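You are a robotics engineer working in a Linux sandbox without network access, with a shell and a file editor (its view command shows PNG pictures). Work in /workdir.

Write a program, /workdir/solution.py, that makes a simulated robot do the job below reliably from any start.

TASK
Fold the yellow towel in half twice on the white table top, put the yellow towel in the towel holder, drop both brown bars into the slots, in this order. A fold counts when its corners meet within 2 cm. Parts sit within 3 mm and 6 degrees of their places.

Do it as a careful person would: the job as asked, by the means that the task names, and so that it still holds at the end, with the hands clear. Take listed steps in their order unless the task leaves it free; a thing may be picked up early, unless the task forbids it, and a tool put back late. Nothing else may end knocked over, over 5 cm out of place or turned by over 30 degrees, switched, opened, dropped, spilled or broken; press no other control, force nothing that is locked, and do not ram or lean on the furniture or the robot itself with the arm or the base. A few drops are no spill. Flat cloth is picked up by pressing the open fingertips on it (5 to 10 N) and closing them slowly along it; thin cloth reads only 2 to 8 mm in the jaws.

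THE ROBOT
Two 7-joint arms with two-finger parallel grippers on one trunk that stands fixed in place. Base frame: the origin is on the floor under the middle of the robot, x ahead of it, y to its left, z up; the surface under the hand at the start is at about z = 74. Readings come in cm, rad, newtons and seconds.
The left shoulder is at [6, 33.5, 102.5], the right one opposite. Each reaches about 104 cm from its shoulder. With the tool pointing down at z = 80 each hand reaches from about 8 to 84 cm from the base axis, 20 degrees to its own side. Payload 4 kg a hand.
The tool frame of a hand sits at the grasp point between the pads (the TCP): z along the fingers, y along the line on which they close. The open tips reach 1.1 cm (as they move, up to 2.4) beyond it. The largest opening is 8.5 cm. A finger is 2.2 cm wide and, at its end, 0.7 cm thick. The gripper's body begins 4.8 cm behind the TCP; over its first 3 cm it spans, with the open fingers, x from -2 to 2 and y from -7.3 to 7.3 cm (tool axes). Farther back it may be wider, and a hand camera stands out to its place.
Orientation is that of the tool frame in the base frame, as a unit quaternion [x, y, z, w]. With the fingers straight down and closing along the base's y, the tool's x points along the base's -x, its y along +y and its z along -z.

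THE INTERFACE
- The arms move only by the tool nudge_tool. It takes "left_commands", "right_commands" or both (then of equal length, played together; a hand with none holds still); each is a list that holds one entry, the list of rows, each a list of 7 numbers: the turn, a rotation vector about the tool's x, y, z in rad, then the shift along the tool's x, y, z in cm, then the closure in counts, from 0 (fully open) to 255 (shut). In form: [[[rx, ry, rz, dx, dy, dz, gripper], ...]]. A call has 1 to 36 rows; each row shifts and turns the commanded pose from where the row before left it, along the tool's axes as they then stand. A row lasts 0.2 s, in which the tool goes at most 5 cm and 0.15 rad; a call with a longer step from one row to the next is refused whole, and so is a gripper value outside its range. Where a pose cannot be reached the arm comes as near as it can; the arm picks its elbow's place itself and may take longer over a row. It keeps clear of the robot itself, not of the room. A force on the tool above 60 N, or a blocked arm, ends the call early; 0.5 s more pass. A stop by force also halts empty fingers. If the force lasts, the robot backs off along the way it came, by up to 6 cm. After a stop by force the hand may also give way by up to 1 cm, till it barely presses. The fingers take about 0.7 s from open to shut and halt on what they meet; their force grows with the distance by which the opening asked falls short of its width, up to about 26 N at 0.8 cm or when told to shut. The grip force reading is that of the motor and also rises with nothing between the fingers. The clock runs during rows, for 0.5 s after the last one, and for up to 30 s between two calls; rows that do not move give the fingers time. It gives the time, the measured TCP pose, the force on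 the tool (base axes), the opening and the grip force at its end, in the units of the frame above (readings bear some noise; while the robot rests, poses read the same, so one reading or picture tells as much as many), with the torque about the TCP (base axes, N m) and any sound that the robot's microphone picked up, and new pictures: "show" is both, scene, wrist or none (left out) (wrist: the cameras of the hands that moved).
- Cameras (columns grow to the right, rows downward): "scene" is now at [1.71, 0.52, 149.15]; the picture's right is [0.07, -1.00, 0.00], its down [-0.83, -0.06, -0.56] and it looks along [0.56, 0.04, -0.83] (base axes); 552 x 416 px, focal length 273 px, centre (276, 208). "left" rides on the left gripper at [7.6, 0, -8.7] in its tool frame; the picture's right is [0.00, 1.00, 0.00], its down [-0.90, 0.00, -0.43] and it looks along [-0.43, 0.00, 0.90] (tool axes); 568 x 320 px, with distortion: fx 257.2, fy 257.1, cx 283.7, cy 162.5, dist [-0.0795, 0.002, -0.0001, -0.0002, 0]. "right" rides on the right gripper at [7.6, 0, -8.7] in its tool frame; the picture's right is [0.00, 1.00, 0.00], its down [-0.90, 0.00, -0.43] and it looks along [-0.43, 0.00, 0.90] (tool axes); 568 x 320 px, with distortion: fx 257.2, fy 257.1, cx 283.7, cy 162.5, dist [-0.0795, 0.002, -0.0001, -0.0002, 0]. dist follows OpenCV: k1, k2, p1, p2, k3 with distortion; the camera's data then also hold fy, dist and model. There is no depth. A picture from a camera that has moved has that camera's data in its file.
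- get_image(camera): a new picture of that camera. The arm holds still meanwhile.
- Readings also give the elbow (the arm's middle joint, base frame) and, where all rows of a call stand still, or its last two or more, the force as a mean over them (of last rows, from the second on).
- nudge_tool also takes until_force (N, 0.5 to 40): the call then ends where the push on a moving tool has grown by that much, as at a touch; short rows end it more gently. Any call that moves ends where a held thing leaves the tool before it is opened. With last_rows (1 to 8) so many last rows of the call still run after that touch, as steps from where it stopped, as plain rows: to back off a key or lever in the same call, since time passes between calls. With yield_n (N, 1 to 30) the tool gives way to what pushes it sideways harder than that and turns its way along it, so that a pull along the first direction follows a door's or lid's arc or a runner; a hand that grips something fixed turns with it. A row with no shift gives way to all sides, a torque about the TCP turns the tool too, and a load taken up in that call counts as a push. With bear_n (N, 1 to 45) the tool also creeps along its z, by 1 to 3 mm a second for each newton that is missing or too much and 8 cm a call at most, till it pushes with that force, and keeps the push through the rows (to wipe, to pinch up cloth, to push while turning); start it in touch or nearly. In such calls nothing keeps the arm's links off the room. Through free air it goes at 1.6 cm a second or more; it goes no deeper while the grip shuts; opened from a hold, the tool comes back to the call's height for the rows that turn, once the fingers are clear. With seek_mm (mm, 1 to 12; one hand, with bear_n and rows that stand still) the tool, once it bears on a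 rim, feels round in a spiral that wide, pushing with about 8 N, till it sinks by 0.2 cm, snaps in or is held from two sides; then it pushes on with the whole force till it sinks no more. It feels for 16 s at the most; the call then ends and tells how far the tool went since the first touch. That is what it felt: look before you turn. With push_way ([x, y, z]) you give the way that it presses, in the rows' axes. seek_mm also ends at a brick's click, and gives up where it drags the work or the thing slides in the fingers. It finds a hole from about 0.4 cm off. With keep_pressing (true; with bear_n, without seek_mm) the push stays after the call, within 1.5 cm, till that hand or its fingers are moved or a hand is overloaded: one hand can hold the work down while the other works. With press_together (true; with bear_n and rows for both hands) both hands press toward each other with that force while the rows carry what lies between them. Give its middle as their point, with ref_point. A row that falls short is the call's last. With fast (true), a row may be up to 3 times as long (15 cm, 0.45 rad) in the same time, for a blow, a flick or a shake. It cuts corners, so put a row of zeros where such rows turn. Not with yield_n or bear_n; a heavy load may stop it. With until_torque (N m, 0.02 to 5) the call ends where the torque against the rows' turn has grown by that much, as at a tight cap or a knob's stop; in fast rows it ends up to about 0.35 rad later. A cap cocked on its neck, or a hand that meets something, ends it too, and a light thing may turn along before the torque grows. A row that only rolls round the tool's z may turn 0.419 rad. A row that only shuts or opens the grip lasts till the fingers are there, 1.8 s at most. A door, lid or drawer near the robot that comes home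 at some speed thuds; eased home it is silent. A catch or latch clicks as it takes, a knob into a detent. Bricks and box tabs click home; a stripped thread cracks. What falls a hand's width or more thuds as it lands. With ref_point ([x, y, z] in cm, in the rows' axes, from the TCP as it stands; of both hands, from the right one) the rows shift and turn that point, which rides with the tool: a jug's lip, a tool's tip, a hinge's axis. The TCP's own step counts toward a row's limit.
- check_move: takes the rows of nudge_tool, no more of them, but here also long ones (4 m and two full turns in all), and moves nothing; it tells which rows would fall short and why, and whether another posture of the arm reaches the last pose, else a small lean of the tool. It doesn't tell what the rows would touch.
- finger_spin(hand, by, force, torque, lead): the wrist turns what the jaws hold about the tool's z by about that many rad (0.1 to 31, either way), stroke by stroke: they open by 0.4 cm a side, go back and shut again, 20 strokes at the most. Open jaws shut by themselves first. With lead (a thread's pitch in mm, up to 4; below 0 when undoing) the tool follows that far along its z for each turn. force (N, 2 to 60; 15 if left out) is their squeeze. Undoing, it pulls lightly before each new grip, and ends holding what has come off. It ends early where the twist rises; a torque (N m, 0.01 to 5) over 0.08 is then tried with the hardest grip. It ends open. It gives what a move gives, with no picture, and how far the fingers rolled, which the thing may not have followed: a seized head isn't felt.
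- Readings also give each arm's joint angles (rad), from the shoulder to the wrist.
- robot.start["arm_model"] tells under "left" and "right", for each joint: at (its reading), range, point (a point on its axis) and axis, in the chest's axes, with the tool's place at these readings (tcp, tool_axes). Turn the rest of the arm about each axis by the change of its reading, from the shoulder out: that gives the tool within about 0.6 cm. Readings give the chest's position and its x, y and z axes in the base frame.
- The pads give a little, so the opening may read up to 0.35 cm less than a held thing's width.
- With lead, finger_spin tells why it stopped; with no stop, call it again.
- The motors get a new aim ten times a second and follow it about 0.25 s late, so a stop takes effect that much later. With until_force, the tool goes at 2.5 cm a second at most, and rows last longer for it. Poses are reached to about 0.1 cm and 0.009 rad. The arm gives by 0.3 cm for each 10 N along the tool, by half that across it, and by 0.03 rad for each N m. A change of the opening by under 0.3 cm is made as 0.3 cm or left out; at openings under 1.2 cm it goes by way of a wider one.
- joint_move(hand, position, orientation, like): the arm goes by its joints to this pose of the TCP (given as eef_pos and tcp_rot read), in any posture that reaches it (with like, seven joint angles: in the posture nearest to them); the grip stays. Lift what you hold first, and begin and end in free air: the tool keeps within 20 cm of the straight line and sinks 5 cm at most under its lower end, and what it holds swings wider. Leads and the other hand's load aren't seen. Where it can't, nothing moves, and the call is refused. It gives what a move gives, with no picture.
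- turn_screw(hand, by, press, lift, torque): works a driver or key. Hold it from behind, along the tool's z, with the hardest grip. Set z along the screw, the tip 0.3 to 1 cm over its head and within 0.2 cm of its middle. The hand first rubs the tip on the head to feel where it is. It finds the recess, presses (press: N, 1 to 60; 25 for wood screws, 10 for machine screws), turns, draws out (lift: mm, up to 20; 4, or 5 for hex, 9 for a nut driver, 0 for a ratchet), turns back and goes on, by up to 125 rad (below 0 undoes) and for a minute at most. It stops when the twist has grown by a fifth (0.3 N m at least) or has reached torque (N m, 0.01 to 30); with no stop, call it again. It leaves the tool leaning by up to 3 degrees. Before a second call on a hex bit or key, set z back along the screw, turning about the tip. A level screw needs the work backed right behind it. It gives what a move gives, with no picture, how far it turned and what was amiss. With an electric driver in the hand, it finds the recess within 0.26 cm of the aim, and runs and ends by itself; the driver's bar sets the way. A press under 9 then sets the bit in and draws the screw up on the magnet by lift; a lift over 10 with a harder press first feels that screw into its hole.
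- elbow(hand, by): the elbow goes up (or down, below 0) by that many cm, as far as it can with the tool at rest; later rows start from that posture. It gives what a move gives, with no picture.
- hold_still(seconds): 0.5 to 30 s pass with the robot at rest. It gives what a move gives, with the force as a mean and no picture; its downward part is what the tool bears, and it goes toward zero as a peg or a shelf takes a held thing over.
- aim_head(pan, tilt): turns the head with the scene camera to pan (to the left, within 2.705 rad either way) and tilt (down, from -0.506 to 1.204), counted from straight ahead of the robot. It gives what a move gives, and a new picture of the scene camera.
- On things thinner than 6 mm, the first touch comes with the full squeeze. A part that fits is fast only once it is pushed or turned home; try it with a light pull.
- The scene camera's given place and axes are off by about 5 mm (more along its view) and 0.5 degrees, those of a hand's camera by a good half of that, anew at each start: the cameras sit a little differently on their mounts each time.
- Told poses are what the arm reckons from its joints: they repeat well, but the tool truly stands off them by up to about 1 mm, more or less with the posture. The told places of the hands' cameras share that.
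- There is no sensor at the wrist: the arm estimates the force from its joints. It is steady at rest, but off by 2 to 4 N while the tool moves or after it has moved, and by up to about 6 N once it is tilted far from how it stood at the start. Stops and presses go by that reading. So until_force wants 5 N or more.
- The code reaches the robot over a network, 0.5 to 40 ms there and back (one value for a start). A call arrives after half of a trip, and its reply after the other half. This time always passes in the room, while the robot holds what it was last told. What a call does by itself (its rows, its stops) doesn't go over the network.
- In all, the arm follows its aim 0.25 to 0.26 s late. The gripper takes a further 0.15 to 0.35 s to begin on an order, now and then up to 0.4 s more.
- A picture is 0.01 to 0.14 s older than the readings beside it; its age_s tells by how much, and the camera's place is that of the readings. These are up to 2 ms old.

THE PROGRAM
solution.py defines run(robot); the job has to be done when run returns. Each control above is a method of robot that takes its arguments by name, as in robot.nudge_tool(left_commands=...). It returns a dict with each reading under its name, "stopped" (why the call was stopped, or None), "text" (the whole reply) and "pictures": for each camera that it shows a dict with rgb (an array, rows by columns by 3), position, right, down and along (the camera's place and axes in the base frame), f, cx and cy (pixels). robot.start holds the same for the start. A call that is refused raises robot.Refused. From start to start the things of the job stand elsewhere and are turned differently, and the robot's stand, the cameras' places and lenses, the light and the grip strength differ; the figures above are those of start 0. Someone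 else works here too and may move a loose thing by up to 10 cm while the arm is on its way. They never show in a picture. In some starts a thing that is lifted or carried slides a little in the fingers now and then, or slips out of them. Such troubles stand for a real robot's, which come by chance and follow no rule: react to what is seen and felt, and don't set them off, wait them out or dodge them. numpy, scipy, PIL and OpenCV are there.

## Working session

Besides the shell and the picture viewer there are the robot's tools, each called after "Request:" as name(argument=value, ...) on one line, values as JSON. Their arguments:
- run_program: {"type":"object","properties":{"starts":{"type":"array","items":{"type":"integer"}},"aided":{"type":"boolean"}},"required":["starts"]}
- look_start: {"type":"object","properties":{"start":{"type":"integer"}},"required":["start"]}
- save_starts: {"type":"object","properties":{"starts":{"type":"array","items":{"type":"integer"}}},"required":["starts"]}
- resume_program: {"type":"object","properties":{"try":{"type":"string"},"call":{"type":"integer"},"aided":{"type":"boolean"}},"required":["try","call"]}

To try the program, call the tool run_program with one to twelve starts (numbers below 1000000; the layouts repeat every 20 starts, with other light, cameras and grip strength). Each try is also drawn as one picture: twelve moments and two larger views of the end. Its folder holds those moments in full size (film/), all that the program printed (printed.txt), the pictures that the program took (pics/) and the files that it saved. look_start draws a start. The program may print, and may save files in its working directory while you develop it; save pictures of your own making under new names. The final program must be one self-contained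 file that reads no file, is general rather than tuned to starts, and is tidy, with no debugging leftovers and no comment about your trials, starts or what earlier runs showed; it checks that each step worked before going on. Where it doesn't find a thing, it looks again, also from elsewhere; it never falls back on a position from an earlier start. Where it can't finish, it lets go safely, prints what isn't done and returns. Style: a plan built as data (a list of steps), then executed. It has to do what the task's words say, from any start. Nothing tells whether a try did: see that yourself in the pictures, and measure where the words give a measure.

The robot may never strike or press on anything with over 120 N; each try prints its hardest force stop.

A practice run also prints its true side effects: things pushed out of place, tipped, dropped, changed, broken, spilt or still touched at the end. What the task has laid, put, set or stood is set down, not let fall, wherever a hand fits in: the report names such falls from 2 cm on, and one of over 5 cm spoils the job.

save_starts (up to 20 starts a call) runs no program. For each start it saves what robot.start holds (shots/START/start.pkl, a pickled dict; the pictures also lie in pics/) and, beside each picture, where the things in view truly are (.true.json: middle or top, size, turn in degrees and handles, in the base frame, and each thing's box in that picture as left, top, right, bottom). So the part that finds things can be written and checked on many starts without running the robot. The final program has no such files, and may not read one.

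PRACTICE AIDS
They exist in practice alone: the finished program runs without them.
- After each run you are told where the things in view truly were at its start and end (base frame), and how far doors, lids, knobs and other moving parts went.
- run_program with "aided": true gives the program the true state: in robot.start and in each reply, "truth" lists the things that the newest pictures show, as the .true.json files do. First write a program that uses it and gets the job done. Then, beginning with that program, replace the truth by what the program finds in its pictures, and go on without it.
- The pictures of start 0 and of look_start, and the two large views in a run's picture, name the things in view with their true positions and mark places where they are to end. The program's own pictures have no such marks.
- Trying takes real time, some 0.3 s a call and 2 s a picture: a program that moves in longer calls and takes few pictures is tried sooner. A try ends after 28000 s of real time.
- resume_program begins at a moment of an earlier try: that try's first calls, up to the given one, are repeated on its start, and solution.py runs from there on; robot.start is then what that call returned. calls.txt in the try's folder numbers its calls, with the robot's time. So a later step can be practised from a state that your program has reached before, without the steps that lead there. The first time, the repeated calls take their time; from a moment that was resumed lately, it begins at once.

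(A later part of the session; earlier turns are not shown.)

Request:
run_program(starts=[0,5,7,12,10,3,1,6,2,19,4,14], aided=true)

```text
start 0: the program ran to its end; ended at 151 s after 43 calls; force stops 0; side effects: none; picture: runs/009_start0/film.png
truly, at the start (base frame, cm): yellow towel middle [60.0, -1.5, 74.1], its own corners [[74.6, 19.3, 74.1], [45.4, 19.3, 74.1], [45.4, -22.1, 74.1], [74.7, -22.4, 74.1]], 99% lying open; white table top top [73.5, -21.5, 74.0], turned 90.0 degrees; towel holder top [59.0, 35.5, 74.8], turned 90.0 degrees; holder bar middle [58.5, -27.9, 75.0], turned -179.0 degrees; holder bar middle [60.3, -37.7, 75.0], turned 179.0 degrees; towel holder middle [59.0, 35.5, 77.0], turned -90.0 degrees; teal mailer left inner wall middle [53.5, -43.8, 74.1], turned to 0.0 degrees (shut 90.0, open 0.0); teal mailer left wall top middle [53.5, -46.7, 74.1], turned to 0.0 degrees (shut 90.0, open 0.0); teal mailer left outer wall middle [53.5, -49.7, 74.1], turned to -0.0 degrees (shut 90.0, open 0.0); teal mailer left front ear middle [45.6, -50.4, 74.1], turned to -0.0 degrees (shut 90.0, open 0.0); teal mailer left back ear middle [61.4, -50.4, 74.1], turned to 0.0 degrees (shut 90.0, open 0.0); teal mailer left lid wing middle [69.6, -51.6, 74.1], turned to 0.0 degrees (shut 90.0, open 0.0)
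truly, at the end (base frame, cm): yellow towel middle [62.8, 34.7, 76.3], its own corners [[51.9, 41.5, 74.9], [50.0, 34.8, 74.9], [67.1, 38.9, 74.9], [65.3, 43.3, 75.0]], 23% lying open; white table top top [73.5, -21.5, 74.0], turned 90.0 degrees; towel holder top [59.4, 32.5, 74.8], turned 90.0 degrees; holder bar middle [58.5, -27.9, 75.0], turned -179.0 degrees; holder bar middle [60.3, -37.7, 75.0], turned 179.0 degrees; towel holder middle [59.4, 32.5, 77.0], turned -90.0 degrees; teal mailer left inner wall middle [53.5, -43.8, 74.1], turned to 0.0 degrees (shut 90.0, open 0.0); teal mailer left wall top middle [53.5, -46.7, 74.1], turned to 0.0 degrees (shut 90.0, open 0.0); teal mailer left front ear middle [45.6, -50.4, 74.1], turned to -0.0 degrees (shut 90.0, open 0.0); teal mailer left outer wall middle [53.5, -49.7, 74.1], turned to -0.0 degrees (shut 90.0, open 0.0); teal mailer left back ear middle [61.4, -50.4, 74.1], turned to 0.0 degrees (shut 90.0, open 0.0)
truly, parts that move: teal mailer left inner wall turns from 90 (shut) to 0 (open) degrees: 0 at the start, 0 to 0 on the way, 0 at the end; teal mailer left wall top turns from 90 (shut) to 0 (open) degrees: 0 at the start, 0 to 0 on the way, 0 at the end; teal mailer left outer wall turns from 90 (shut) to 0 (open) degrees: -0 at the start, -0 to -0 on the way, -0 at the end; teal mailer left front ear turns from 90 (shut) to 0 (open) degrees: -0 at the start, -0 to -0 on the way, -0 at the end; teal mailer left back ear turns from 90 (shut) to 0 (open) degrees: 0 at the start, 0 to 0 on the way, 0 at the end; teal mailer left lid wing turns from 90 (shut) to 0 (open) degrees: 0 at the start, 0 to 0 on the way, 0 at the end

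start 5: the program ran to its end; ended at 150 s after 43 calls; force stops 0; side effects: none; picture: runs/009_start5/film.png
truly, at the start (base frame, cm): yellow towel middle [50.0, 3.5, 74.1], its own corners [[64.7, 24.3, 74.1], [35.4, 24.3, 74.1], [35.3, -17.1, 74.1], [64.6, -17.4, 74.1]], 99% lying open; white table top top [63.5, -16.5, 74.0], turned 90.0 degrees; towel holder top [49.0, 40.5, 74.8], turned 90.0 degrees; holder bar middle [42.3, -20.3, 75.0], turned -175.0 degrees; holder bar middle [54.1, -27.4, 75.0], turned -167.0 degrees; towel holder middle [49.0, 40.5, 77.0], turned -90.0 degrees
truly, at the end (base frame, cm): yellow towel middle [49.4, 41.8, 75.9], its own corners [[38.5, 46.0, 76.2], [39.7, 45.2, 74.9], [40.1, 47.0, 74.9], [41.2, 48.2, 74.9]], 21% lying open; white table top top [63.5, -16.5, 74.0], turned 90.0 degrees; towel holder top [49.4, 38.3, 74.8], turned 90.0 degrees; holder bar middle [42.3, -20.3, 75.0], turned -175.0 degrees; holder bar middle [54.1, -27.4, 75.0], turned -167.0 degrees; towel holder middle [49.4, 38.3, 77.0], turned -90.0 degrees; teal mailer left inner wall middle [43.5, -38.8, 74.1], turned to 0.0 degrees (shut 90.0, open 0.0); teal mailer left wall top middle [43.5, -41.8, 74.1], turned to 0.0 degrees (shut 90.0, open 0.0); teal mailer left outer wall middle [43.5, -44.7, 74.1], turned to -0.0 degrees (shut 90.0, open 0.0); teal mailer left back ear middle [51.4, -45.4, 74.1], turned to 0.0 degrees (shut 90.0, open 0.0); teal mailer left front ear middle [35.6, -45.4, 74.1], turned to -0.0 degrees (shut 90.0, open 0.0); teal mailer left lid wing middle [59.6, -46.6, 74.1], turned to 0.0 degrees (shut 90.0, open 0.0); teal mailer middle [43.5, -56.0, 74.1], turned -90.0 degrees; teal mailer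 back wall middle [51.6, -56.0, 74.1], turned to -0.0 degrees (shut 90.0, open 0.0); teal mailer front wall middle [35.5, -56.0, 74.1], turned to 0.0 degrees (shut 90.0, open 0.0)
truly, parts that move: teal mailer left inner wall turns from 90 (shut) to 0 (open) degrees: 0 at the start, 0 to 0 on the way, 0 at the end; teal mailer left wall top turns from 90 (shut) to 0 (open) degrees: 0 at the start, 0 to 0 on the way, 0 at the end; teal mailer left outer wall turns from 90 (shut) to 0 (open) degrees: -0 at the start, -0 to -0 on the way, -0 at the end; teal mailer left front ear turns from 90 (shut) to 0 (open) degrees: -0 at the start, -0 to -0 on the way, -0 at the end; teal mailer left back ear turns from 90 (shut) to 0 (open) degrees: 0 at the start, 0 to 0 on the way, 0 at the end; teal mailer left lid wing turns from 90 (shut) to 0 (open) degrees: 0 at the start, 0 to 0 on the way, 0 at the end; teal mailer back wall turns from 90 (shut) to 0 (open) degrees: -0 at the start, -0 to -0 on the way, -0 at the end; teal mailer front wall turns from 90 (shut) to 0 (open) degrees: 0 at the start, 0 to 0 on the way, 0 at the end

start 7: the program ran to its end; ended at 147 s after 43 calls; force stops 0; side effects: none; picture: runs/009_start7/film.png
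truly, at the start (base frame, cm): yellow towel middle [53.7, -10.5, 74.1], its own corners [[68.9, 9.9, 74.1], [39.7, 10.7, 74.1], [38.4, -30.7, 74.1], [67.7, -31.8, 74.1]], 100% lying open; white table top top [68.5, -31.5, 74.0], turned 90.0 degrees; towel holder top [54.0, 25.5, 74.8], turned 90.0 degrees; holder bar middle [57.7, -40.4, 75.0], turned -177.0 degrees; holder bar middle [55.8, -47.4, 75.0], turned -11.0 degrees; teal mailer left inner wall middle [48.5, -53.8, 74.1], turned to 0.0 degrees (shut 90.0, open 0.0); towel holder middle [54.0, 25.5, 77.0], turned -90.0 degrees; teal mailer left wall top middle [48.5, -56.7, 74.1], turned to 0.0 degrees (shut 90.0, open 0.0); teal mailer left outer wall middle [48.5, -59.7, 74.1], turned to -0.0 degrees (shut 90.0, open 0.0); teal mailer left back ear middle [56.4, -60.4, 74.1], turned to 0.0 degrees (shut 90.0, open 0.0); teal mailer left front ear middle [40.6, -60.4, 74.1], turned to -0.0 degrees (shut 90.0, open 0.0); teal mailer left lid wing middle [64.6, -61.6, 74.1], turned to 0.0 degrees (shut 90.0, open 0.0); teal mailer back wall middle [56.6, -71.0, 74.1], turned to -0.0 degrees (shut 90.0, open 0.0); teal mailer middle [48.5, -71.0, 74.1], turned -90.0 degrees; teal mailer lid middle [64.5, -71.0, 74.1], turned to -0.0 degrees (shut 90.0, open 0.0); teal mailer front wall middle [40.5, -71.0, 74.1], turned to 0.0 degrees (shut 90.0, open 0.0)
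truly, at the end (base frame, cm): yellow towel middle [53.6, 26.3, 75.9], its own corners [[44.2, 31.3, 77.3], [44.0, 26.1, 74.9], [41.9, 28.4, 74.9], [45.7, 31.5, 75.1]], 21% lying open; towel holder top [54.4, 23.5, 74.8], turned 89.0 degrees; holder bar middle [57.7, -40.4, 75.0], turned -177.0 degrees; holder bar middle [55.8, -47.4, 75.0], turned -11.0 degrees; towel holder middle [54.4, 23.5, 77.0], turned -91.0 degrees
truly, parts that move: teal mailer left inner wall turns from 90 (shut) to 0 (open) degrees: 0 at the start, 0 to 0 on the way, 0 at the end; teal mailer left wall top turns from 90 (shut) to 0 (open) degrees: 0 at the start, 0 to 0 on the way, 0 at the end; teal mailer left outer wall turns from 90 (shut) to 0 (open) degrees: -0 at the start, -0 to -0 on the way, -0 at the end; teal mailer left back ear turns from 90 (shut) to 0 (open) degrees: 0 at the start, 0 to 0 on the way, 0 at the end; teal mailer left front ear turns from 90 (shut) to 0 (open) degrees: -0 at the start, -0 to -0 on the way, -0 at the end; teal mailer left lid wing turns from 90 (shut) to 0 (open) degrees: 0 at the start, 0 to 0 on the way, 0 at the end; teal mailer back wall turns from 90 (shut) to 0 (open) degrees: -0 at the start, -0 to -0 on the way, -0 at the end; teal mailer lid turns from 90 (shut) to 0 (open) degrees: -0 at the start, -0 to -0 on the way, -0 at the end

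start 12: the program ran to its end; ended at 146 s after 43 calls; force stops 0; side effects: none; picture: runs/009_start12/film.png
truly, at the start (base frame, cm): yellow towel middle [55.0, 3.5, 74.1], its own corners [[69.7, 24.3, 74.1], [40.4, 24.3, 74.1], [40.3, -17.1, 74.1], [69.6, -17.4, 74.1]], 99% lying open; white table top top [68.5, -16.5, 74.0], turned 90.0 degrees; towel holder top [54.0, 40.5, 74.8], turned 90.0 degrees; holder bar middle [62.2, -23.7, 75.0], turned 174.0 degrees; holder bar middle [50.9, -30.8, 75.0], turned 169.0 degrees; towel holder middle [54.0, 40.5, 77.0], turned -90.0 degrees; teal mailer left inner wall middle [48.5, -38.8, 74.1], turned to 0.0 degrees (shut 90.0, open 0.0); teal mailer left wall top middle [48.5, -41.8, 74.1], turned to 0.0 degrees (shut 90.0, open 0.0); teal mailer left outer wall middle [48.5, -44.7, 74.1], turned to -0.0 degrees (shut 90.0, open 0.0); teal mailer left back ear middle [56.4, -45.4, 74.1], turned to 0.0 degrees (shut 90.0, open 0.0); teal mailer left front ear middle [40.6, -45.4, 74.1], turned to -0.0 degrees (shut 90.0, open 0.0); teal mailer left lid wing middle [64.6, -46.6, 74.1], turned to 0.0 degrees (shut 90.0, open 0.0)
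truly, at the end (base frame, cm): yellow towel middle [56.6, 40.9, 76.1], its own corners [[43.1, 42.1, 74.9], [48.4, 43.5, 74.9], [59.9, 45.7, 74.9], [58.6, 51.6, 78.5]], 28% lying open; white table top top [68.5, -16.5, 74.0], turned 90.0 degrees; towel holder top [54.4, 37.3, 74.8], turned 90.0 degrees; holder bar middle [62.2, -23.7, 75.0], turned 174.0 degrees; holder bar middle [50.9, -30.8, 75.0], turned 169.0 degrees; towel holder middle [54.4, 37.3, 77.0], turned -90.0 degrees; teal mailer left inner wall middle [48.5, -38.8, 74.1], turned to 0.0 degrees (shut 90.0, open 0.0); teal mailer left wall top middle [48.5, -41.8, 74.1], turned to 0.0 degrees (shut 90.0, open 0.0); teal mailer left outer wall middle [48.5, -44.7, 74.1], turned to -0.0 degrees (shut 90.0, open 0.0); teal mailer left front ear middle [40.6, -45.4, 74.1], turned to -0.0 degrees (shut 90.0, open 0.0); teal mailer left back ear middle [56.4, -45.4, 74.1], turned to 0.0 degrees (shut 90.0, open 0.0); teal mailer left lid wing middle [64.6, -46.6, 74.1], turned to 0.0 degrees (shut 90.0, open 0.0); teal mailer middle [48.5, -56.0, 74.1], turned -90.0 degrees; teal mailer front wall middle [40.5, -56.0, 74.1], turned to 0.0 degrees (shut 90.0, open 0.0); teal mailer back wall middle [56.6, -56.0, 74.1], turned to -0.0 degrees (shut 90.0, open 0.0)
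truly, parts that move: teal mailer left inner wall turns from 90 (shut) to 0 (open) degrees: 0 at the start, 0 to 0 on the way, 0 at the end; teal mailer left wall top turns from 90 (shut) to 0 (open) degrees: 0 at the start, 0 to 0 on the way, 0 at the end; teal mailer left outer wall turns from 90 (shut) to 0 (open) degrees: -0 at the start, -0 to -0 on the way, -0 at the end; teal mailer left back ear turns from 90 (shut) to 0 (open) degrees: 0 at the start, 0 to 0 on the way, 0 at the end; teal mailer left front ear turns from 90 (shut) to 0 (open) degrees: -0 at the start, -0 to -0 on the way, -0 at the end; teal mailer left lid wing turns from 90 (shut) to 0 (open) degrees: 0 at the start, 0 to 0 on the way, 0 at the end; teal mailer front wall turns from 90 (shut) to 0 (open) degrees: 0 at the start, 0 to 0 on the way, 0 at the end; teal mailer back wall turns from 90 (shut) to 0 (open) degrees: -0 at the start, -0 to -0 on the way, -0 at the end

start 10: the program ran to its end; ended at 160 s after 43 calls; force stops 0; side effects: none; picture: runs/009_start10/film.png
truly, at the start (base frame, cm): yellow towel middle [49.3, -10.2, 74.1], its own corners [[62.6, 11.5, 74.1], [33.4, 9.6, 74.1], [36.0, -31.7, 74.1], [65.3, -30.1, 74.1]], 100% lying open; white table top top [63.5, -31.5, 74.0], turned 90.0 degrees; towel holder top [49.0, 25.5, 74.8], turned 90.0 degrees; holder bar middle [46.4, -37.8, 75.0], turned -172.0 degrees; holder bar middle [46.1, -45.5, 75.0], turned -175.0 degrees; towel holder middle [49.0, 25.5, 77.0], turned -90.0 degrees; teal mailer left inner wall middle [43.5, -53.8, 74.1], turned to 0.0 degrees (shut 90.0, open 0.0); teal mailer left wall top middle [43.5, -56.7, 74.1], turned to 0.0 degrees (shut 90.0, open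 0.0); teal mailer left back ear middle [51.4, -60.4, 74.1], turned to 0.0 degrees (shut 90.0, open 0.0); teal mailer left outer wall middle [43.5, -59.7, 74.1], turned to -0.0 degrees (shut 90.0, open 0.0); teal mailer left lid wing middle [59.6, -61.6, 74.1], turned to 0.0 degrees (shut 90.0, open 0.0); teal mailer left front ear middle [35.6, -60.4, 74.1], turned to -0.0 degrees (shut 90.0, open 0.0)
truly, at the end (base frame, cm): yellow towel middle [51.9, 29.1, 76.6], its own corners [[39.5, 32.8, 76.3], [42.9, 30.8, 76.4], [53.6, 33.2, 74.9], [54.5, 35.3, 75.0]], 17% lying open; white table top top [63.5, -31.5, 74.0], turned 90.0 degrees; towel holder top [49.0, 25.5, 74.8], turned 90.0 degrees; holder bar middle [46.4, -37.8, 75.0], turned -172.0 degrees; holder bar middle [46.1, -45.5, 75.0], turned -175.0 degrees; towel holder middle [49.0, 25.5, 77.0], turned -90.0 degrees; teal mailer left inner wall middle [43.5, -53.8, 74.1], turned to 0.0 degrees (shut 90.0, open 0.0); teal mailer left wall top middle [43.5, -56.7, 74.1], turned to 0.0 degrees (shut 90.0, open 0.0)
truly, parts that move: teal mailer left inner wall turns from 90 (shut) to 0 (open) degrees: 0 at the start, 0 to 0 on the way, 0 at the end; teal mailer left wall top turns from 90 (shut) to 0 (open) degrees: 0 at the start, 0 to 0 on the way, 0 at the end; teal mailer left back ear turns from 90 (shut) to 0 (open) degrees: 0 at the start, 0 to 0 on the way, 0 at the end; teal mailer left outer wall turns from 90 (shut) to 0 (open) degrees: -0 at the start, -0 to -0 on the way, -0 at the end; teal mailer left lid wing turns from 90 (shut) to 0 (open) degrees: 0 at the start, 0 to 0 on the way, 0 at the end; teal mailer left front ear turns from 90 (shut) to 0 (open) degrees: -0 at the start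, -0 to -0 on the way, -0 at the end

start 3: the program crashed; ended at 121 s after 32 calls; force stops 0; side effects: none; picture: runs/009_start3/film.png
truly, at the start (base frame, cm): yellow towel middle [60.8, 4.1, 74.1], its own corners [[71.4, 27.3, 74.1], [42.6, 21.9, 74.1], [50.2, -18.8, 74.1], [79.0, -13.7, 74.1]], 100% lying open; white table top top [68.5, -16.5, 74.0], turned 90.0 degrees; towel holder top [54.0, 40.5, 74.8], turned 90.0 degrees; holder bar middle [55.6, -23.9, 75.0], turned 179.0 degrees; holder bar middle [51.8, -32.0, 75.0], turned 176.0 degrees; towel holder middle [54.0, 40.5, 77.0], turned -90.0 degrees; teal mailer left inner wall middle [48.5, -38.8, 74.1], turned to 0.0 degrees (shut 90.0, open 0.0); teal mailer left wall top middle [48.5, -41.7, 74.1], turned to 0.0 degrees (shut 90.0, open 0.0); teal mailer left outer wall middle [48.5, -44.7, 74.1], turned to -0.0 degrees (shut 90.0, open 0.0); teal mailer left front ear middle [40.6, -45.4, 74.1], turned to -0.0 degrees (shut 90.0, open 0.0)
truly, at the end (base frame, cm): yellow towel middle [48.7, 11.2, 75.1], its own corners [[38.4, 15.9, 74.5], [38.5, 16.6, 74.1], [38.9, 17.4, 74.3], [39.7, 17.5, 74.6]], 19% lying open; white table top top [68.5, -16.5, 74.0], turned 90.0 degrees; towel holder top [54.0, 40.5, 74.8], turned 90.0 degrees; holder bar middle [55.6, -23.9, 75.0], turned 179.0 degrees; holder bar middle [51.8, -32.0, 75.0], turned 176.0 degrees; towel holder middle [54.0, 40.5, 77.0], turned -90.0 degrees; teal mailer left inner wall middle [48.5, -38.8, 74.1], turned to 0.0 degrees (shut 90.0, open 0.0)
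truly, parts that move: teal mailer left inner wall turns from 90 (shut) to 0 (open) degrees: 0 at the start, 0 to 0 on the way, 0 at the end; teal mailer left wall top turns from 90 (shut) to 0 (open) degrees: 0 at the start, 0 to 0 on the way, 0 at the end; teal mailer left outer wall turns from 90 (shut) to 0 (open) degrees: -0 at the start, -0 to -0 on the way, -0 at the end; teal mailer left front ear turns from 90 (shut) to 0 (open) degrees: -0 at the start, -0 to -0 on the way, -0 at the end; teal mailer left back ear turns from 90 (shut) to 0 (open) degrees: 0 at the start, 0 to 0 on the way, 0 at the end; teal mailer left lid wing turns from 90 (shut) to 0 (open) degrees: 0 at the start, 0 to 0 on the way, 0 at the end
Traceback (most recent call last):
  File "solution.py", line 253, in run
    p,R=b.pose('left'); jm(b,A,'left',p+Z*3,R,-30,b.last['left_joint angles'][6]); b.last={**b.last,**robot.get_image(camera='scene')}; rep(b,'swivel')
                        ~~^^^^^^^^^^^^^^^^^^^^^^^^^^^^^^^^^^^^^^^^^^^^^^^^^^^^^^^
  File "solution.py", line 129, in jm
    b.last=b.r.joint_move(hand=h,position=[float(x) for x in p],orientation=[float(x) for x in Rot.from_matrix(R).as_quat()],like=[float(x) for x in q])
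           ~~~~~~~~~~~~~~^^^^^^^^^^^^^^^^^^^^^^^^^^^^^^^^^^^^^^^^^^^^^^^^^^^^^^^^^^^^^^^^^^^^^^^^^^^^^^^^^^^^^^^^^^^^^^^^^^^^^^^^^^^^^^^^^^^^^^^^^^^^^^^
Refused: it found no way there; nothing moved

start 1: the program ran to its end; ended at 134 s after 45 calls; force stops 0; side effects: none; picture: runs/009_start1/film.png
truly, at the start (base frame, cm): yellow towel middle [43.3, -4.2, 74.1], its own corners [[56.6, 17.5, 74.1], [27.4, 15.6, 74.1], [30.0, -25.7, 74.1], [59.2, -24.1, 74.1]], 100% lying open; white table top top [53.5, -26.5, 74.0], turned 90.0 degrees; towel holder top [39.0, 30.5, 74.8], turned 90.0 degrees; holder bar middle [51.8, -33.0, 75.0], turned 176.0 degrees; holder bar middle [38.9, -39.4, 75.0], turned 176.0 degrees; towel holder middle [39.0, 30.5, 77.0], turned -90.0 degrees; teal mailer left lid wing middle [49.6, -56.6, 74.1], turned to 0.0 degrees (shut 90.0, open 0.0); teal mailer left back ear middle [41.4, -55.4, 74.1], turned to 0.0 degrees (shut 90.0, open 0.0); teal mailer left inner wall middle [33.5, -48.8, 74.1], turned to 0.0 degrees (shut 90.0, open 0.0); teal mailer left wall top middle [33.5, -51.8, 74.1], turned to 0.0 degrees (shut 90.0, open 0.0); teal mailer left outer wall middle [33.5, -54.7, 74.1], turned to -0.0 degrees (shut 90.0, open 0.0); teal mailer lid middle [49.5, -66.0, 74.1], turned to -0.0 degrees (shut 90.0, open 0.0); teal mailer tuck flap middle [57.0, -66.0, 74.1], turned to -0.0 degrees (shut 90.0, open 0.0); leaflet middle [75.4, -66.0, 87.3], turned -90.0 degrees; teal mailer back wall middle [41.6, -66.0, 74.1], turned to -0.0 degrees (shut 90.0, open 0.0); teal mailer left front ear middle [25.6, -55.4, 74.1], turned to -0.0 degrees (shut 90.0, open 0.0)
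truly, at the end (base frame, cm): yellow towel middle [45.2, -6.2, 75.6], its own corners [[34.9, -1.4, 74.1], [36.4, -8.1, 74.1], [36.2, -3.3, 74.1], [39.7, -0.8, 74.1]], 18% lying open; white table top top [53.5, -26.5, 74.0], turned 90.0 degrees; towel holder top [39.0, 30.5, 74.8], turned 90.0 degrees; holder bar middle [51.8, -33.0, 75.0], turned 176.0 degrees; holder bar middle [38.9, -39.4, 75.0], turned 176.0 degrees; towel holder middle [39.0, 30.5, 77.0], turned -90.0 degrees; teal mailer left inner wall middle [33.5, -48.8, 74.1], turned to 0.0 degrees (shut 90.0, open 0.0); teal mailer left wall top middle [33.5, -51.8, 74.1], turned to 0.0 degrees (shut 90.0, open 0.0); teal mailer left back ear middle [41.4, -55.4, 74.1], turned to 0.0 degrees (shut 90.0, open 0.0); teal mailer left outer wall middle [33.5, -54.7, 74.1], turned to -0.0 degrees (shut 90.0, open 0.0); teal mailer left lid wing middle [49.6, -56.6, 74.1], turned to 0.0 degrees (shut 90.0, open 0.0)
truly, parts that move: teal mailer left lid wing turns from 90 (shut) to 0 (open) degrees: 0 at the start, 0 to 0 on the way, 0 at the end; teal mailer left back ear turns from 90 (shut) to 0 (open) degrees: 0 at the start, 0 to 0 on the way, 0 at the end; teal mailer left inner wall turns from 90 (shut) to 0 (open) degrees: 0 at the start, 0 to 0 on the way, 0 at the end; teal mailer left wall top turns from 90 (shut) to 0 (open) degrees: 0 at the start, 0 to 0 on the way, 0 at the end; teal mailer left outer wall turns from 90 (shut) to 0 (open) degrees: -0 at the start, -0 to -0 on the way, -0 at the end; teal mailer lid turns from 90 (shut) to 0 (open) degrees: -0 at the start, -0 to -0 on the way, -0 at the end; teal mailer tuck flap turns from 90 (shut) to 0 (open) degrees: -0 at the start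, -0 to -0 on the way, -0 at the end; teal mailer back wall turns from 90 (shut) to 0 (open) degrees: -0 at the start, -0 to -0 on the way, -0 at the end

start 6: the program crashed; ended at 121 s after 33 calls; force stops 0; side effects: none; picture: runs/009_start6/film.png
truly, at the start (base frame, cm): yellow towel middle [50.0, -1.5, 74.1], its own corners [[64.6, 19.3, 74.1], [35.4, 19.3, 74.1], [35.4, -22.1, 74.1], [64.7, -22.4, 74.1]], 99% lying open; white table top top [63.5, -21.5, 74.0], turned 90.0 degrees; towel holder top [49.0, 35.5, 74.8], turned 90.0 degrees; holder bar middle [43.8, -25.8, 75.0], turned 174.0 degrees; holder bar middle [51.7, -37.3, 75.0], turned 157.0 degrees; towel holder middle [49.0, 35.5, 77.0], turned -90.0 degrees; teal mailer left inner wall middle [43.5, -43.8, 74.1], turned to 0.0 degrees (shut 90.0, open 0.0); teal mailer left wall top middle [43.5, -46.7, 74.1], turned to 0.0 degrees (shut 90.0, open 0.0); teal mailer left outer wall middle [43.5, -49.7, 74.1], turned to -0.0 degrees (shut 90.0, open 0.0); teal mailer left back ear middle [51.4, -50.4, 74.1], turned to 0.0 degrees (shut 90.0, open 0.0); teal mailer left lid wing middle [59.6, -51.6, 74.1], turned to 0.0 degrees (shut 90.0, open 0.0); teal mailer left front ear middle [35.6, -50.4, 74.1], turned to -0.0 degrees (shut 90.0, open 0.0)
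truly, at the end (base frame, cm): yellow towel middle [51.6, 4.6, 75.6], its own corners [[39.6, 8.5, 74.1], [43.3, 8.3, 74.3], [52.4, 11.7, 74.3], [57.9, 12.7, 75.8]], 26% lying open; white table top top [63.5, -21.5, 74.0], turned 90.0 degrees; towel holder top [49.0, 35.5, 74.8], turned 90.0 degrees; holder bar middle [43.8, -25.8, 75.0], turned 174.0 degrees; holder bar middle [51.7, -37.3, 75.0], turned 157.0 degrees; towel holder middle [49.0, 35.5, 77.0], turned -90.0 degrees; teal mailer left inner wall middle [43.5, -43.8, 74.1], turned to 0.0 degrees (shut 90.0, open 0.0)
truly, parts that move: teal mailer left inner wall turns from 90 (shut) to 0 (open) degrees: 0 at the start, 0 to 0 on the way, 0 at the end; teal mailer left wall top turns from 90 (shut) to 0 (open) degrees: 0 at the start, 0 to 0 on the way, 0 at the end; teal mailer left outer wall turns from 90 (shut) to 0 (open) degrees: -0 at the start, -0 to -0 on the way, -0 at the end; teal mailer left back ear turns from 90 (shut) to 0 (open) degrees: 0 at the start, 0 to 0 on the way, 0 at the end; teal mailer left lid wing turns from 90 (shut) to 0 (open) degrees: 0 at the start, 0 to 0 on the way, 0 at the end; teal mailer left front ear turns from 90 (shut) to 0 (open) degrees: -0 at the start, -0 to -0 on the way, -0 at the end
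Traceback (most recent call last):
  File "solution.py", line 253, in run
    p,R=b.pose('left'); jm(b,A,'left',p+Z*3,R,-30,b.last['left_joint angles'][6]); b.last={**b.last,**robot.get_image(camera='scene')}; rep(b,'swivel')
                        ~~^^^^^^^^^^^^^^^^^^^^^^^^^^^^^^^^^^^^^^^^^^^^^^^^^^^^^^^
  File "solution.py", line 129, in jm
    b.last=b.r.joint_move(hand=h,position=[float(x) for x in p],orientation=[float(x) for x in Rot.from_matrix(R).as_quat()],like=[float(x) for x in q])
           ~~~~~~~~~~~~~~^^^^^^^^^^^^^^^^^^^^^^^^^^^^^^^^^^^^^^^^^^^^^^^^^^^^^^^^^^^^^^^^^^^^^^^^^^^^^^^^^^^^^^^^^^^^^^^^^^^^^^^^^^^^^^^^^^^^^^^^^^^^^^^
Refused: it found no way there; nothing moved

start 2: the program ran to its end; ended at 148 s after 43 calls; force stops 0; side effects: none; picture: runs/009_start2/film.png
truly, at the start (base frame, cm): yellow towel middle [40.0, -1.5, 74.1], its own corners [[54.6, 19.3, 74.1], [25.4, 19.3, 74.1], [25.4, -22.1, 74.1], [54.7, -22.4, 74.1]], 99% lying open; white table top top [53.5, -21.5, 74.0], turned 90.0 degrees; towel holder top [39.0, 35.5, 74.8], turned 90.0 degrees; holder bar middle [54.0, -26.9, 75.0], turned -176.0 degrees; holder bar middle [37.5, -38.5, 75.0], turned 171.0 degrees; towel holder middle [39.0, 35.5, 77.0], turned -90.0 degrees; teal mailer left inner wall middle [33.5, -43.8, 74.1], turned to 0.0 degrees (shut 90.0, open 0.0); teal mailer left wall top middle [33.5, -46.8, 74.1], turned to 0.0 degrees (shut 90.0, open 0.0); teal mailer left back ear middle [41.4, -50.4, 74.1], turned to 0.0 degrees (shut 90.0, open 0.0); teal mailer left lid wing middle [49.6, -51.6, 74.1], turned to 0.0 degrees (shut 90.0, open 0.0); teal mailer left outer wall middle [33.5, -49.7, 74.1], turned to -0.0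 degrees (shut 90.0, open 0.0)
truly, at the end (base frame, cm): yellow towel middle [41.9, 35.9, 76.2], its own corners [[28.7, 39.2, 75.1], [29.6, 40.4, 74.9], [45.2, 39.5, 74.9], [47.4, 43.7, 75.0]], 25% lying open; white table top top [53.5, -21.5, 74.0], turned 90.0 degrees; towel holder top [38.9, 32.7, 74.8], turned 90.0 degrees; holder bar middle [54.0, -26.9, 75.0], turned -176.0 degrees; holder bar middle [37.5, -38.5, 75.0], turned 171.0 degrees; towel holder middle [38.9, 32.7, 77.0], turned -90.0 degrees; teal mailer left inner wall middle [33.5, -43.8, 74.1], turned to 0.0 degrees (shut 90.0, open 0.0); teal mailer left wall top middle [33.5, -46.8, 74.1], turned to 0.0 degrees (shut 90.0, open 0.0); teal mailer left back ear middle [41.4, -50.4, 74.1], turned to 0.0 degrees (shut 90.0, open 0.0); teal mailer left outer wall middle [33.5, -49.7, 74.1], turned to -0.0 degrees (shut 90.0, open 0.0); teal mailer left lid wing middle [49.6, -51.6, 74.1], turned to 0.0 degrees (shut 90.0, open 0.0); teal mailer left front ear middle [25.6, -50.4, 74.1], turned to -0.0 degrees (shut 90.0, open 0.0)
truly, parts that move: teal mailer left inner wall turns from 90 (shut) to 0 (open) degrees: 0 at the start, 0 to 0 on the way, 0 at the end; teal mailer left wall top turns from 90 (shut) to 0 (open) degrees: 0 at the start, 0 to 0 on the way, 0 at the end; teal mailer left back ear turns from 90 (shut) to 0 (open) degrees: 0 at the start, 0 to 0 on the way, 0 at the end; teal mailer left lid wing turns from 90 (shut) to 0 (open) degrees: 0 at the start, 0 to 0 on the way, 0 at the end; teal mailer left outer wall turns from 90 (shut) to 0 (open) degrees: -0 at the start, -0 to -0 on the way, -0 at the end; teal mailer left front ear turns from 90 (shut) to 0 (open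) degrees: -0 at the start, -0 to -0 on the way, -0 at the end

start 19: the program ran to its end; ended at 149 s after 43 calls; force stops 0; side effects: none; picture: runs/009_start19/film.png
truly, at the start (base frame, cm): yellow towel middle [51.5, -7.7, 74.1], its own corners [[64.4, 14.3, 74.1], [35.2, 11.8, 74.1], [38.6, -29.4, 74.1], [67.8, -27.3, 74.1]], 100% lying open; white table top top [68.5, -26.5, 74.0], turned 90.0 degrees; towel holder top [54.0, 30.5, 74.8], turned 90.0 degrees; holder bar middle [63.5, -36.1, 75.0], turned 171.0 degrees; holder bar middle [63.6, -43.4, 75.0], turned -178.0 degrees; teal mailer left inner wall middle [48.5, -48.8, 74.1], turned to 0.0 degrees (shut 90.0, open 0.0); teal mailer left wall top middle [48.5, -51.7, 74.1], turned to 0.0 degrees (shut 90.0, open 0.0); teal mailer left outer wall middle [48.5, -54.7, 74.1], turned to -0.0 degrees (shut 90.0, open 0.0); teal mailer left back ear middle [56.4, -55.4, 74.1], turned to 0.0 degrees (shut 90.0, open 0.0); teal mailer left lid wing middle [64.6, -56.6, 74.1], turned to 0.0 degrees (shut 90.0, open 0.0); teal mailer left front ear middle [40.6, -55.4, 74.1], turned to -0.0 degrees (shut 90.0, open 0.0); towel holder middle [54.0, 30.5, 77.0], turned -90.0 degrees; teal mailer back wall middle [56.6, -66.0, 74.1], turned to -0.0 degrees (shut 90.0, open 0.0); teal mailer middle [48.5, -66.0, 74.1], turned -90.0 degrees; teal mailer lid middle [64.5, -66.0, 74.1], turned to -0.0 degrees (shut 90.0, open 0.0); teal mailer front wall middle [40.5, -66.0, 74.1], turned to 0.0 degrees (shut 90.0, open 0.0)
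truly, at the end (base frame, cm): yellow towel middle [54.3, 30.2, 75.6], its own corners [[42.7, 32.8, 74.9], [46.4, 32.5, 74.9], [43.6, 37.0, 75.0], [44.2, 36.0, 76.1]], 25% lying open; white table top top [68.5, -26.5, 74.0], turned 90.0 degrees; towel holder top [53.7, 27.5, 74.8], turned 90.0 degrees; holder bar middle [63.5, -36.1, 75.0], turned 171.0 degrees; holder bar middle [63.6, -43.4, 75.0], turned -178.0 degrees; towel holder middle [53.7, 27.5, 77.0], turned -90.0 degrees; teal mailer left inner wall middle [48.5, -48.8, 74.1], turned to 0.0 degrees (shut 90.0, open 0.0); teal mailer left wall top middle [48.5, -51.7, 74.1], turned to 0.0 degrees (shut 90.0, open 0.0); teal mailer left outer wall middle [48.5, -54.7, 74.1], turned to -0.0 degrees (shut 90.0, open 0.0); teal mailer left front ear middle [40.6, -55.4, 74.1], turned to -0.0 degrees (shut 90.0, open 0.0); teal mailer left back ear middle [56.4, -55.4, 74.1], turned to 0.0 degrees (shut 90.0, open 0.0)
truly, parts that move: teal mailer left inner wall turns from 90 (shut) to 0 (open) degrees: 0 at the start, 0 to 0 on the way, 0 at the end; teal mailer left wall top turns from 90 (shut) to 0 (open) degrees: 0 at the start, 0 to 0 on the way, 0 at the end; teal mailer left outer wall turns from 90 (shut) to 0 (open) degrees: -0 at the start, -0 to -0 on the way, -0 at the end; teal mailer left back ear turns from 90 (shut) to 0 (open) degrees: 0 at the start, 0 to 0 on the way, 0 at the end; teal mailer left lid wing turns from 90 (shut) to 0 (open) degrees: 0 at the start, 0 to 0 on the way, 0 at the end; teal mailer left front ear turns from 90 (shut) to 0 (open) degrees: -0 at the start, -0 to -0 on the way, -0 at the end; teal mailer back wall turns from 90 (shut) to 0 (open) degrees: -0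 at the start, -0 to -0 on the way, -0 at the end; teal mailer lid turns from 90 (shut) to 0 (open) degrees: -0 at the start, -0 to -0 on the way, -0 at the end

start 4: the program ran to its end; ended at 150 s after 43 calls; force stops 0; side effects: none; picture: runs/009_start4/film.png
truly, at the start (base frame, cm): yellow towel middle [45.0, -6.5, 74.1], its own corners [[59.7, 14.3, 74.1], [30.4, 14.3, 74.1], [30.3, -27.1, 74.1], [59.6, -27.4, 74.1]], 99% lying open; white table top top [58.5, -26.5, 74.0], turned 90.0 degrees; towel holder top [44.0, 30.5, 74.8], turned 90.0 degrees; holder bar middle [41.3, -28.9, 75.0], turned 180.0 degrees; holder bar middle [40.6, -39.3, 75.0], turned 151.0 degrees; towel holder middle [44.0, 30.5, 77.0], turned -90.0 degrees; teal mailer left inner wall middle [38.5, -48.8, 74.1], turned to 0.0 degrees (shut 90.0, open 0.0); teal mailer left wall top middle [38.5, -51.8, 74.1], turned to 0.0 degrees (shut 90.0, open 0.0); teal mailer left back ear middle [46.4, -55.4, 74.1], turned to 0.0 degrees (shut 90.0, open 0.0); teal mailer left lid wing middle [54.6, -56.6, 74.1], turned to 0.0 degrees (shut 90.0, open 0.0); teal mailer left outer wall middle [38.5, -54.7, 74.1], turned to -0.0 degrees (shut 90.0, open 0.0); teal mailer left front ear middle [30.6, -55.4, 74.1], turned to -0.0 degrees (shut 90.0, open 0.0)
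truly, at the end (base frame, cm): yellow towel middle [43.9, 30.3, 75.8], its own corners [[34.7, 22.9, 75.3], [34.4, 25.9, 77.1], [34.7, 24.8, 77.9], [35.3, 22.6, 75.4]], 23% lying open; white table top top [58.5, -26.5, 74.0], turned 90.0 degrees; towel holder top [44.0, 27.5, 74.8], turned 90.0 degrees; holder bar middle [41.3, -28.9, 75.0], turned 180.0 degrees; holder bar middle [40.6, -39.3, 75.0], turned 151.0 degrees; towel holder middle [44.0, 27.5, 77.0], turned -90.0 degrees; teal mailer left inner wall middle [38.5, -48.8, 74.1], turned to 0.0 degrees (shut 90.0, open 0.0); teal mailer left wall top middle [38.5, -51.8, 74.1], turned to 0.0 degrees (shut 90.0, open 0.0); teal mailer left outer wall middle [38.5, -54.7, 74.1], turned to -0.0 degrees (shut 90.0, open 0.0); teal mailer left back ear middle [46.4, -55.4, 74.1], turned to 0.0 degrees (shut 90.0, open 0.0); teal mailer left lid wing middle [54.6, -56.6, 74.1], turned to 0.0 degrees (shut 90.0, open 0.0)
truly, parts that move: teal mailer left inner wall turns from 90 (shut) to 0 (open) degrees: 0 at the start, 0 to 0 on the way, 0 at the end; teal mailer left wall top turns from 90 (shut) to 0 (open) degrees: 0 at the start, 0 to 0 on the way, 0 at the end; teal mailer left back ear turns from 90 (shut) to 0 (open) degrees: 0 at the start, 0 to 0 on the way, 0 at the end; teal mailer left lid wing turns from 90 (shut) to 0 (open) degrees: 0 at the start, 0 to 0 on the way, 0 at the end; teal mailer left outer wall turns from 90 (shut) to 0 (open) degrees: -0 at the start, -0 to -0 on the way, -0 at the end; teal mailer left front ear turns from 90 (shut) to 0 (open) degrees: -0 at the start, -0 to -0 on the way, -0 at the end

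start 14: the program ran to its end; ended at 154 s after 43 calls; force stops 0; side effects: none; picture: runs/009_start14/film.png
truly, at the start (base frame, cm): yellow towel middle [55.0, -1.2, 74.1], its own corners [[72.2, 17.6, 74.1], [43.1, 21.3, 74.1], [37.9, -19.8, 74.1], [66.9, -23.7, 74.1]], 100% lying open; white table top top [63.5, -21.5, 74.0], turned 90.0 degrees; towel holder top [49.0, 35.5, 74.8], turned 90.0 degrees; holder bar middle [47.3, -28.1, 75.0], turned -175.0 degrees; holder bar middle [59.0, -37.7, 75.0], turned 164.0 degrees; towel holder middle [49.0, 35.5, 77.0], turned -90.0 degrees; teal mailer left inner wall middle [43.5, -43.8, 74.1], turned to 0.0 degrees (shut 90.0, open 0.0); teal mailer left wall top middle [43.5, -46.7, 74.1], turned to 0.0 degrees (shut 90.0, open 0.0)
truly, at the end (base frame, cm): yellow towel middle [49.9, 36.8, 76.1], its own corners [[38.9, 30.7, 75.4], [40.2, 32.9, 77.3], [47.8, 43.0, 76.4], [50.1, 42.1, 76.9]], 21% lying open; white table top top [63.5, -21.5, 74.0], turned 90.0 degrees; towel holder top [48.7, 33.1, 74.8], turned 91.0 degrees; holder bar middle [47.3, -28.1, 75.0], turned -175.0 degrees; holder bar middle [59.0, -37.7, 75.0], turned 164.0 degrees; towel holder middle [48.7, 33.1, 77.0], turned -89.0 degrees; teal mailer left inner wall middle [43.5, -43.8, 74.1], turned to 0.0 degrees (shut 90.0, open 0.0); teal mailer left wall top middle [43.5, -46.7, 74.1], turned to 0.0 degrees (shut 90.0, open 0.0); teal mailer left outer wall middle [43.5, -49.7, 74.1], turned to -0.0 degrees (shut 90.0, open 0.0); teal mailer left back ear middle [51.4, -50.4, 74.1], turned to 0.0 degrees (shut 90.0, open 0.0); teal mailer left front ear middle [35.6, -50.4, 74.1], turned to -0.0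 degrees (shut 90.0, open 0.0); teal mailer left lid wing middle [59.6, -51.6, 74.1], turned to 0.0 degrees (shut 90.0, open 0.0)
truly, parts that move: teal mailer left inner wall turns from 90 (shut) to 0 (open) degrees: 0 at the start, 0 to 0 on the way, 0 at the end; teal mailer left wall top turns from 90 (shut) to 0 (open) degrees: 0 at the start, 0 to 0 on the way, 0 at the end; teal mailer left outer wall turns from 90 (shut) to 0 (open) degrees: -0 at the start, -0 to -0 on the way, -0 at the end; teal mailer left front ear turns from 90 (shut) to 0 (open) degrees: -0 at the start, -0 to -0 on the way, -0 at the end; teal mailer left back ear turns from 90 (shut) to 0 (open) degrees: 0 at the start, 0 to 0 on the way, 0 at the end; teal mailer left lid wing turns from 90 (shut) to 0 (open) degrees: 0 at the start, 0 to 0 on the way, 0 at the end
```

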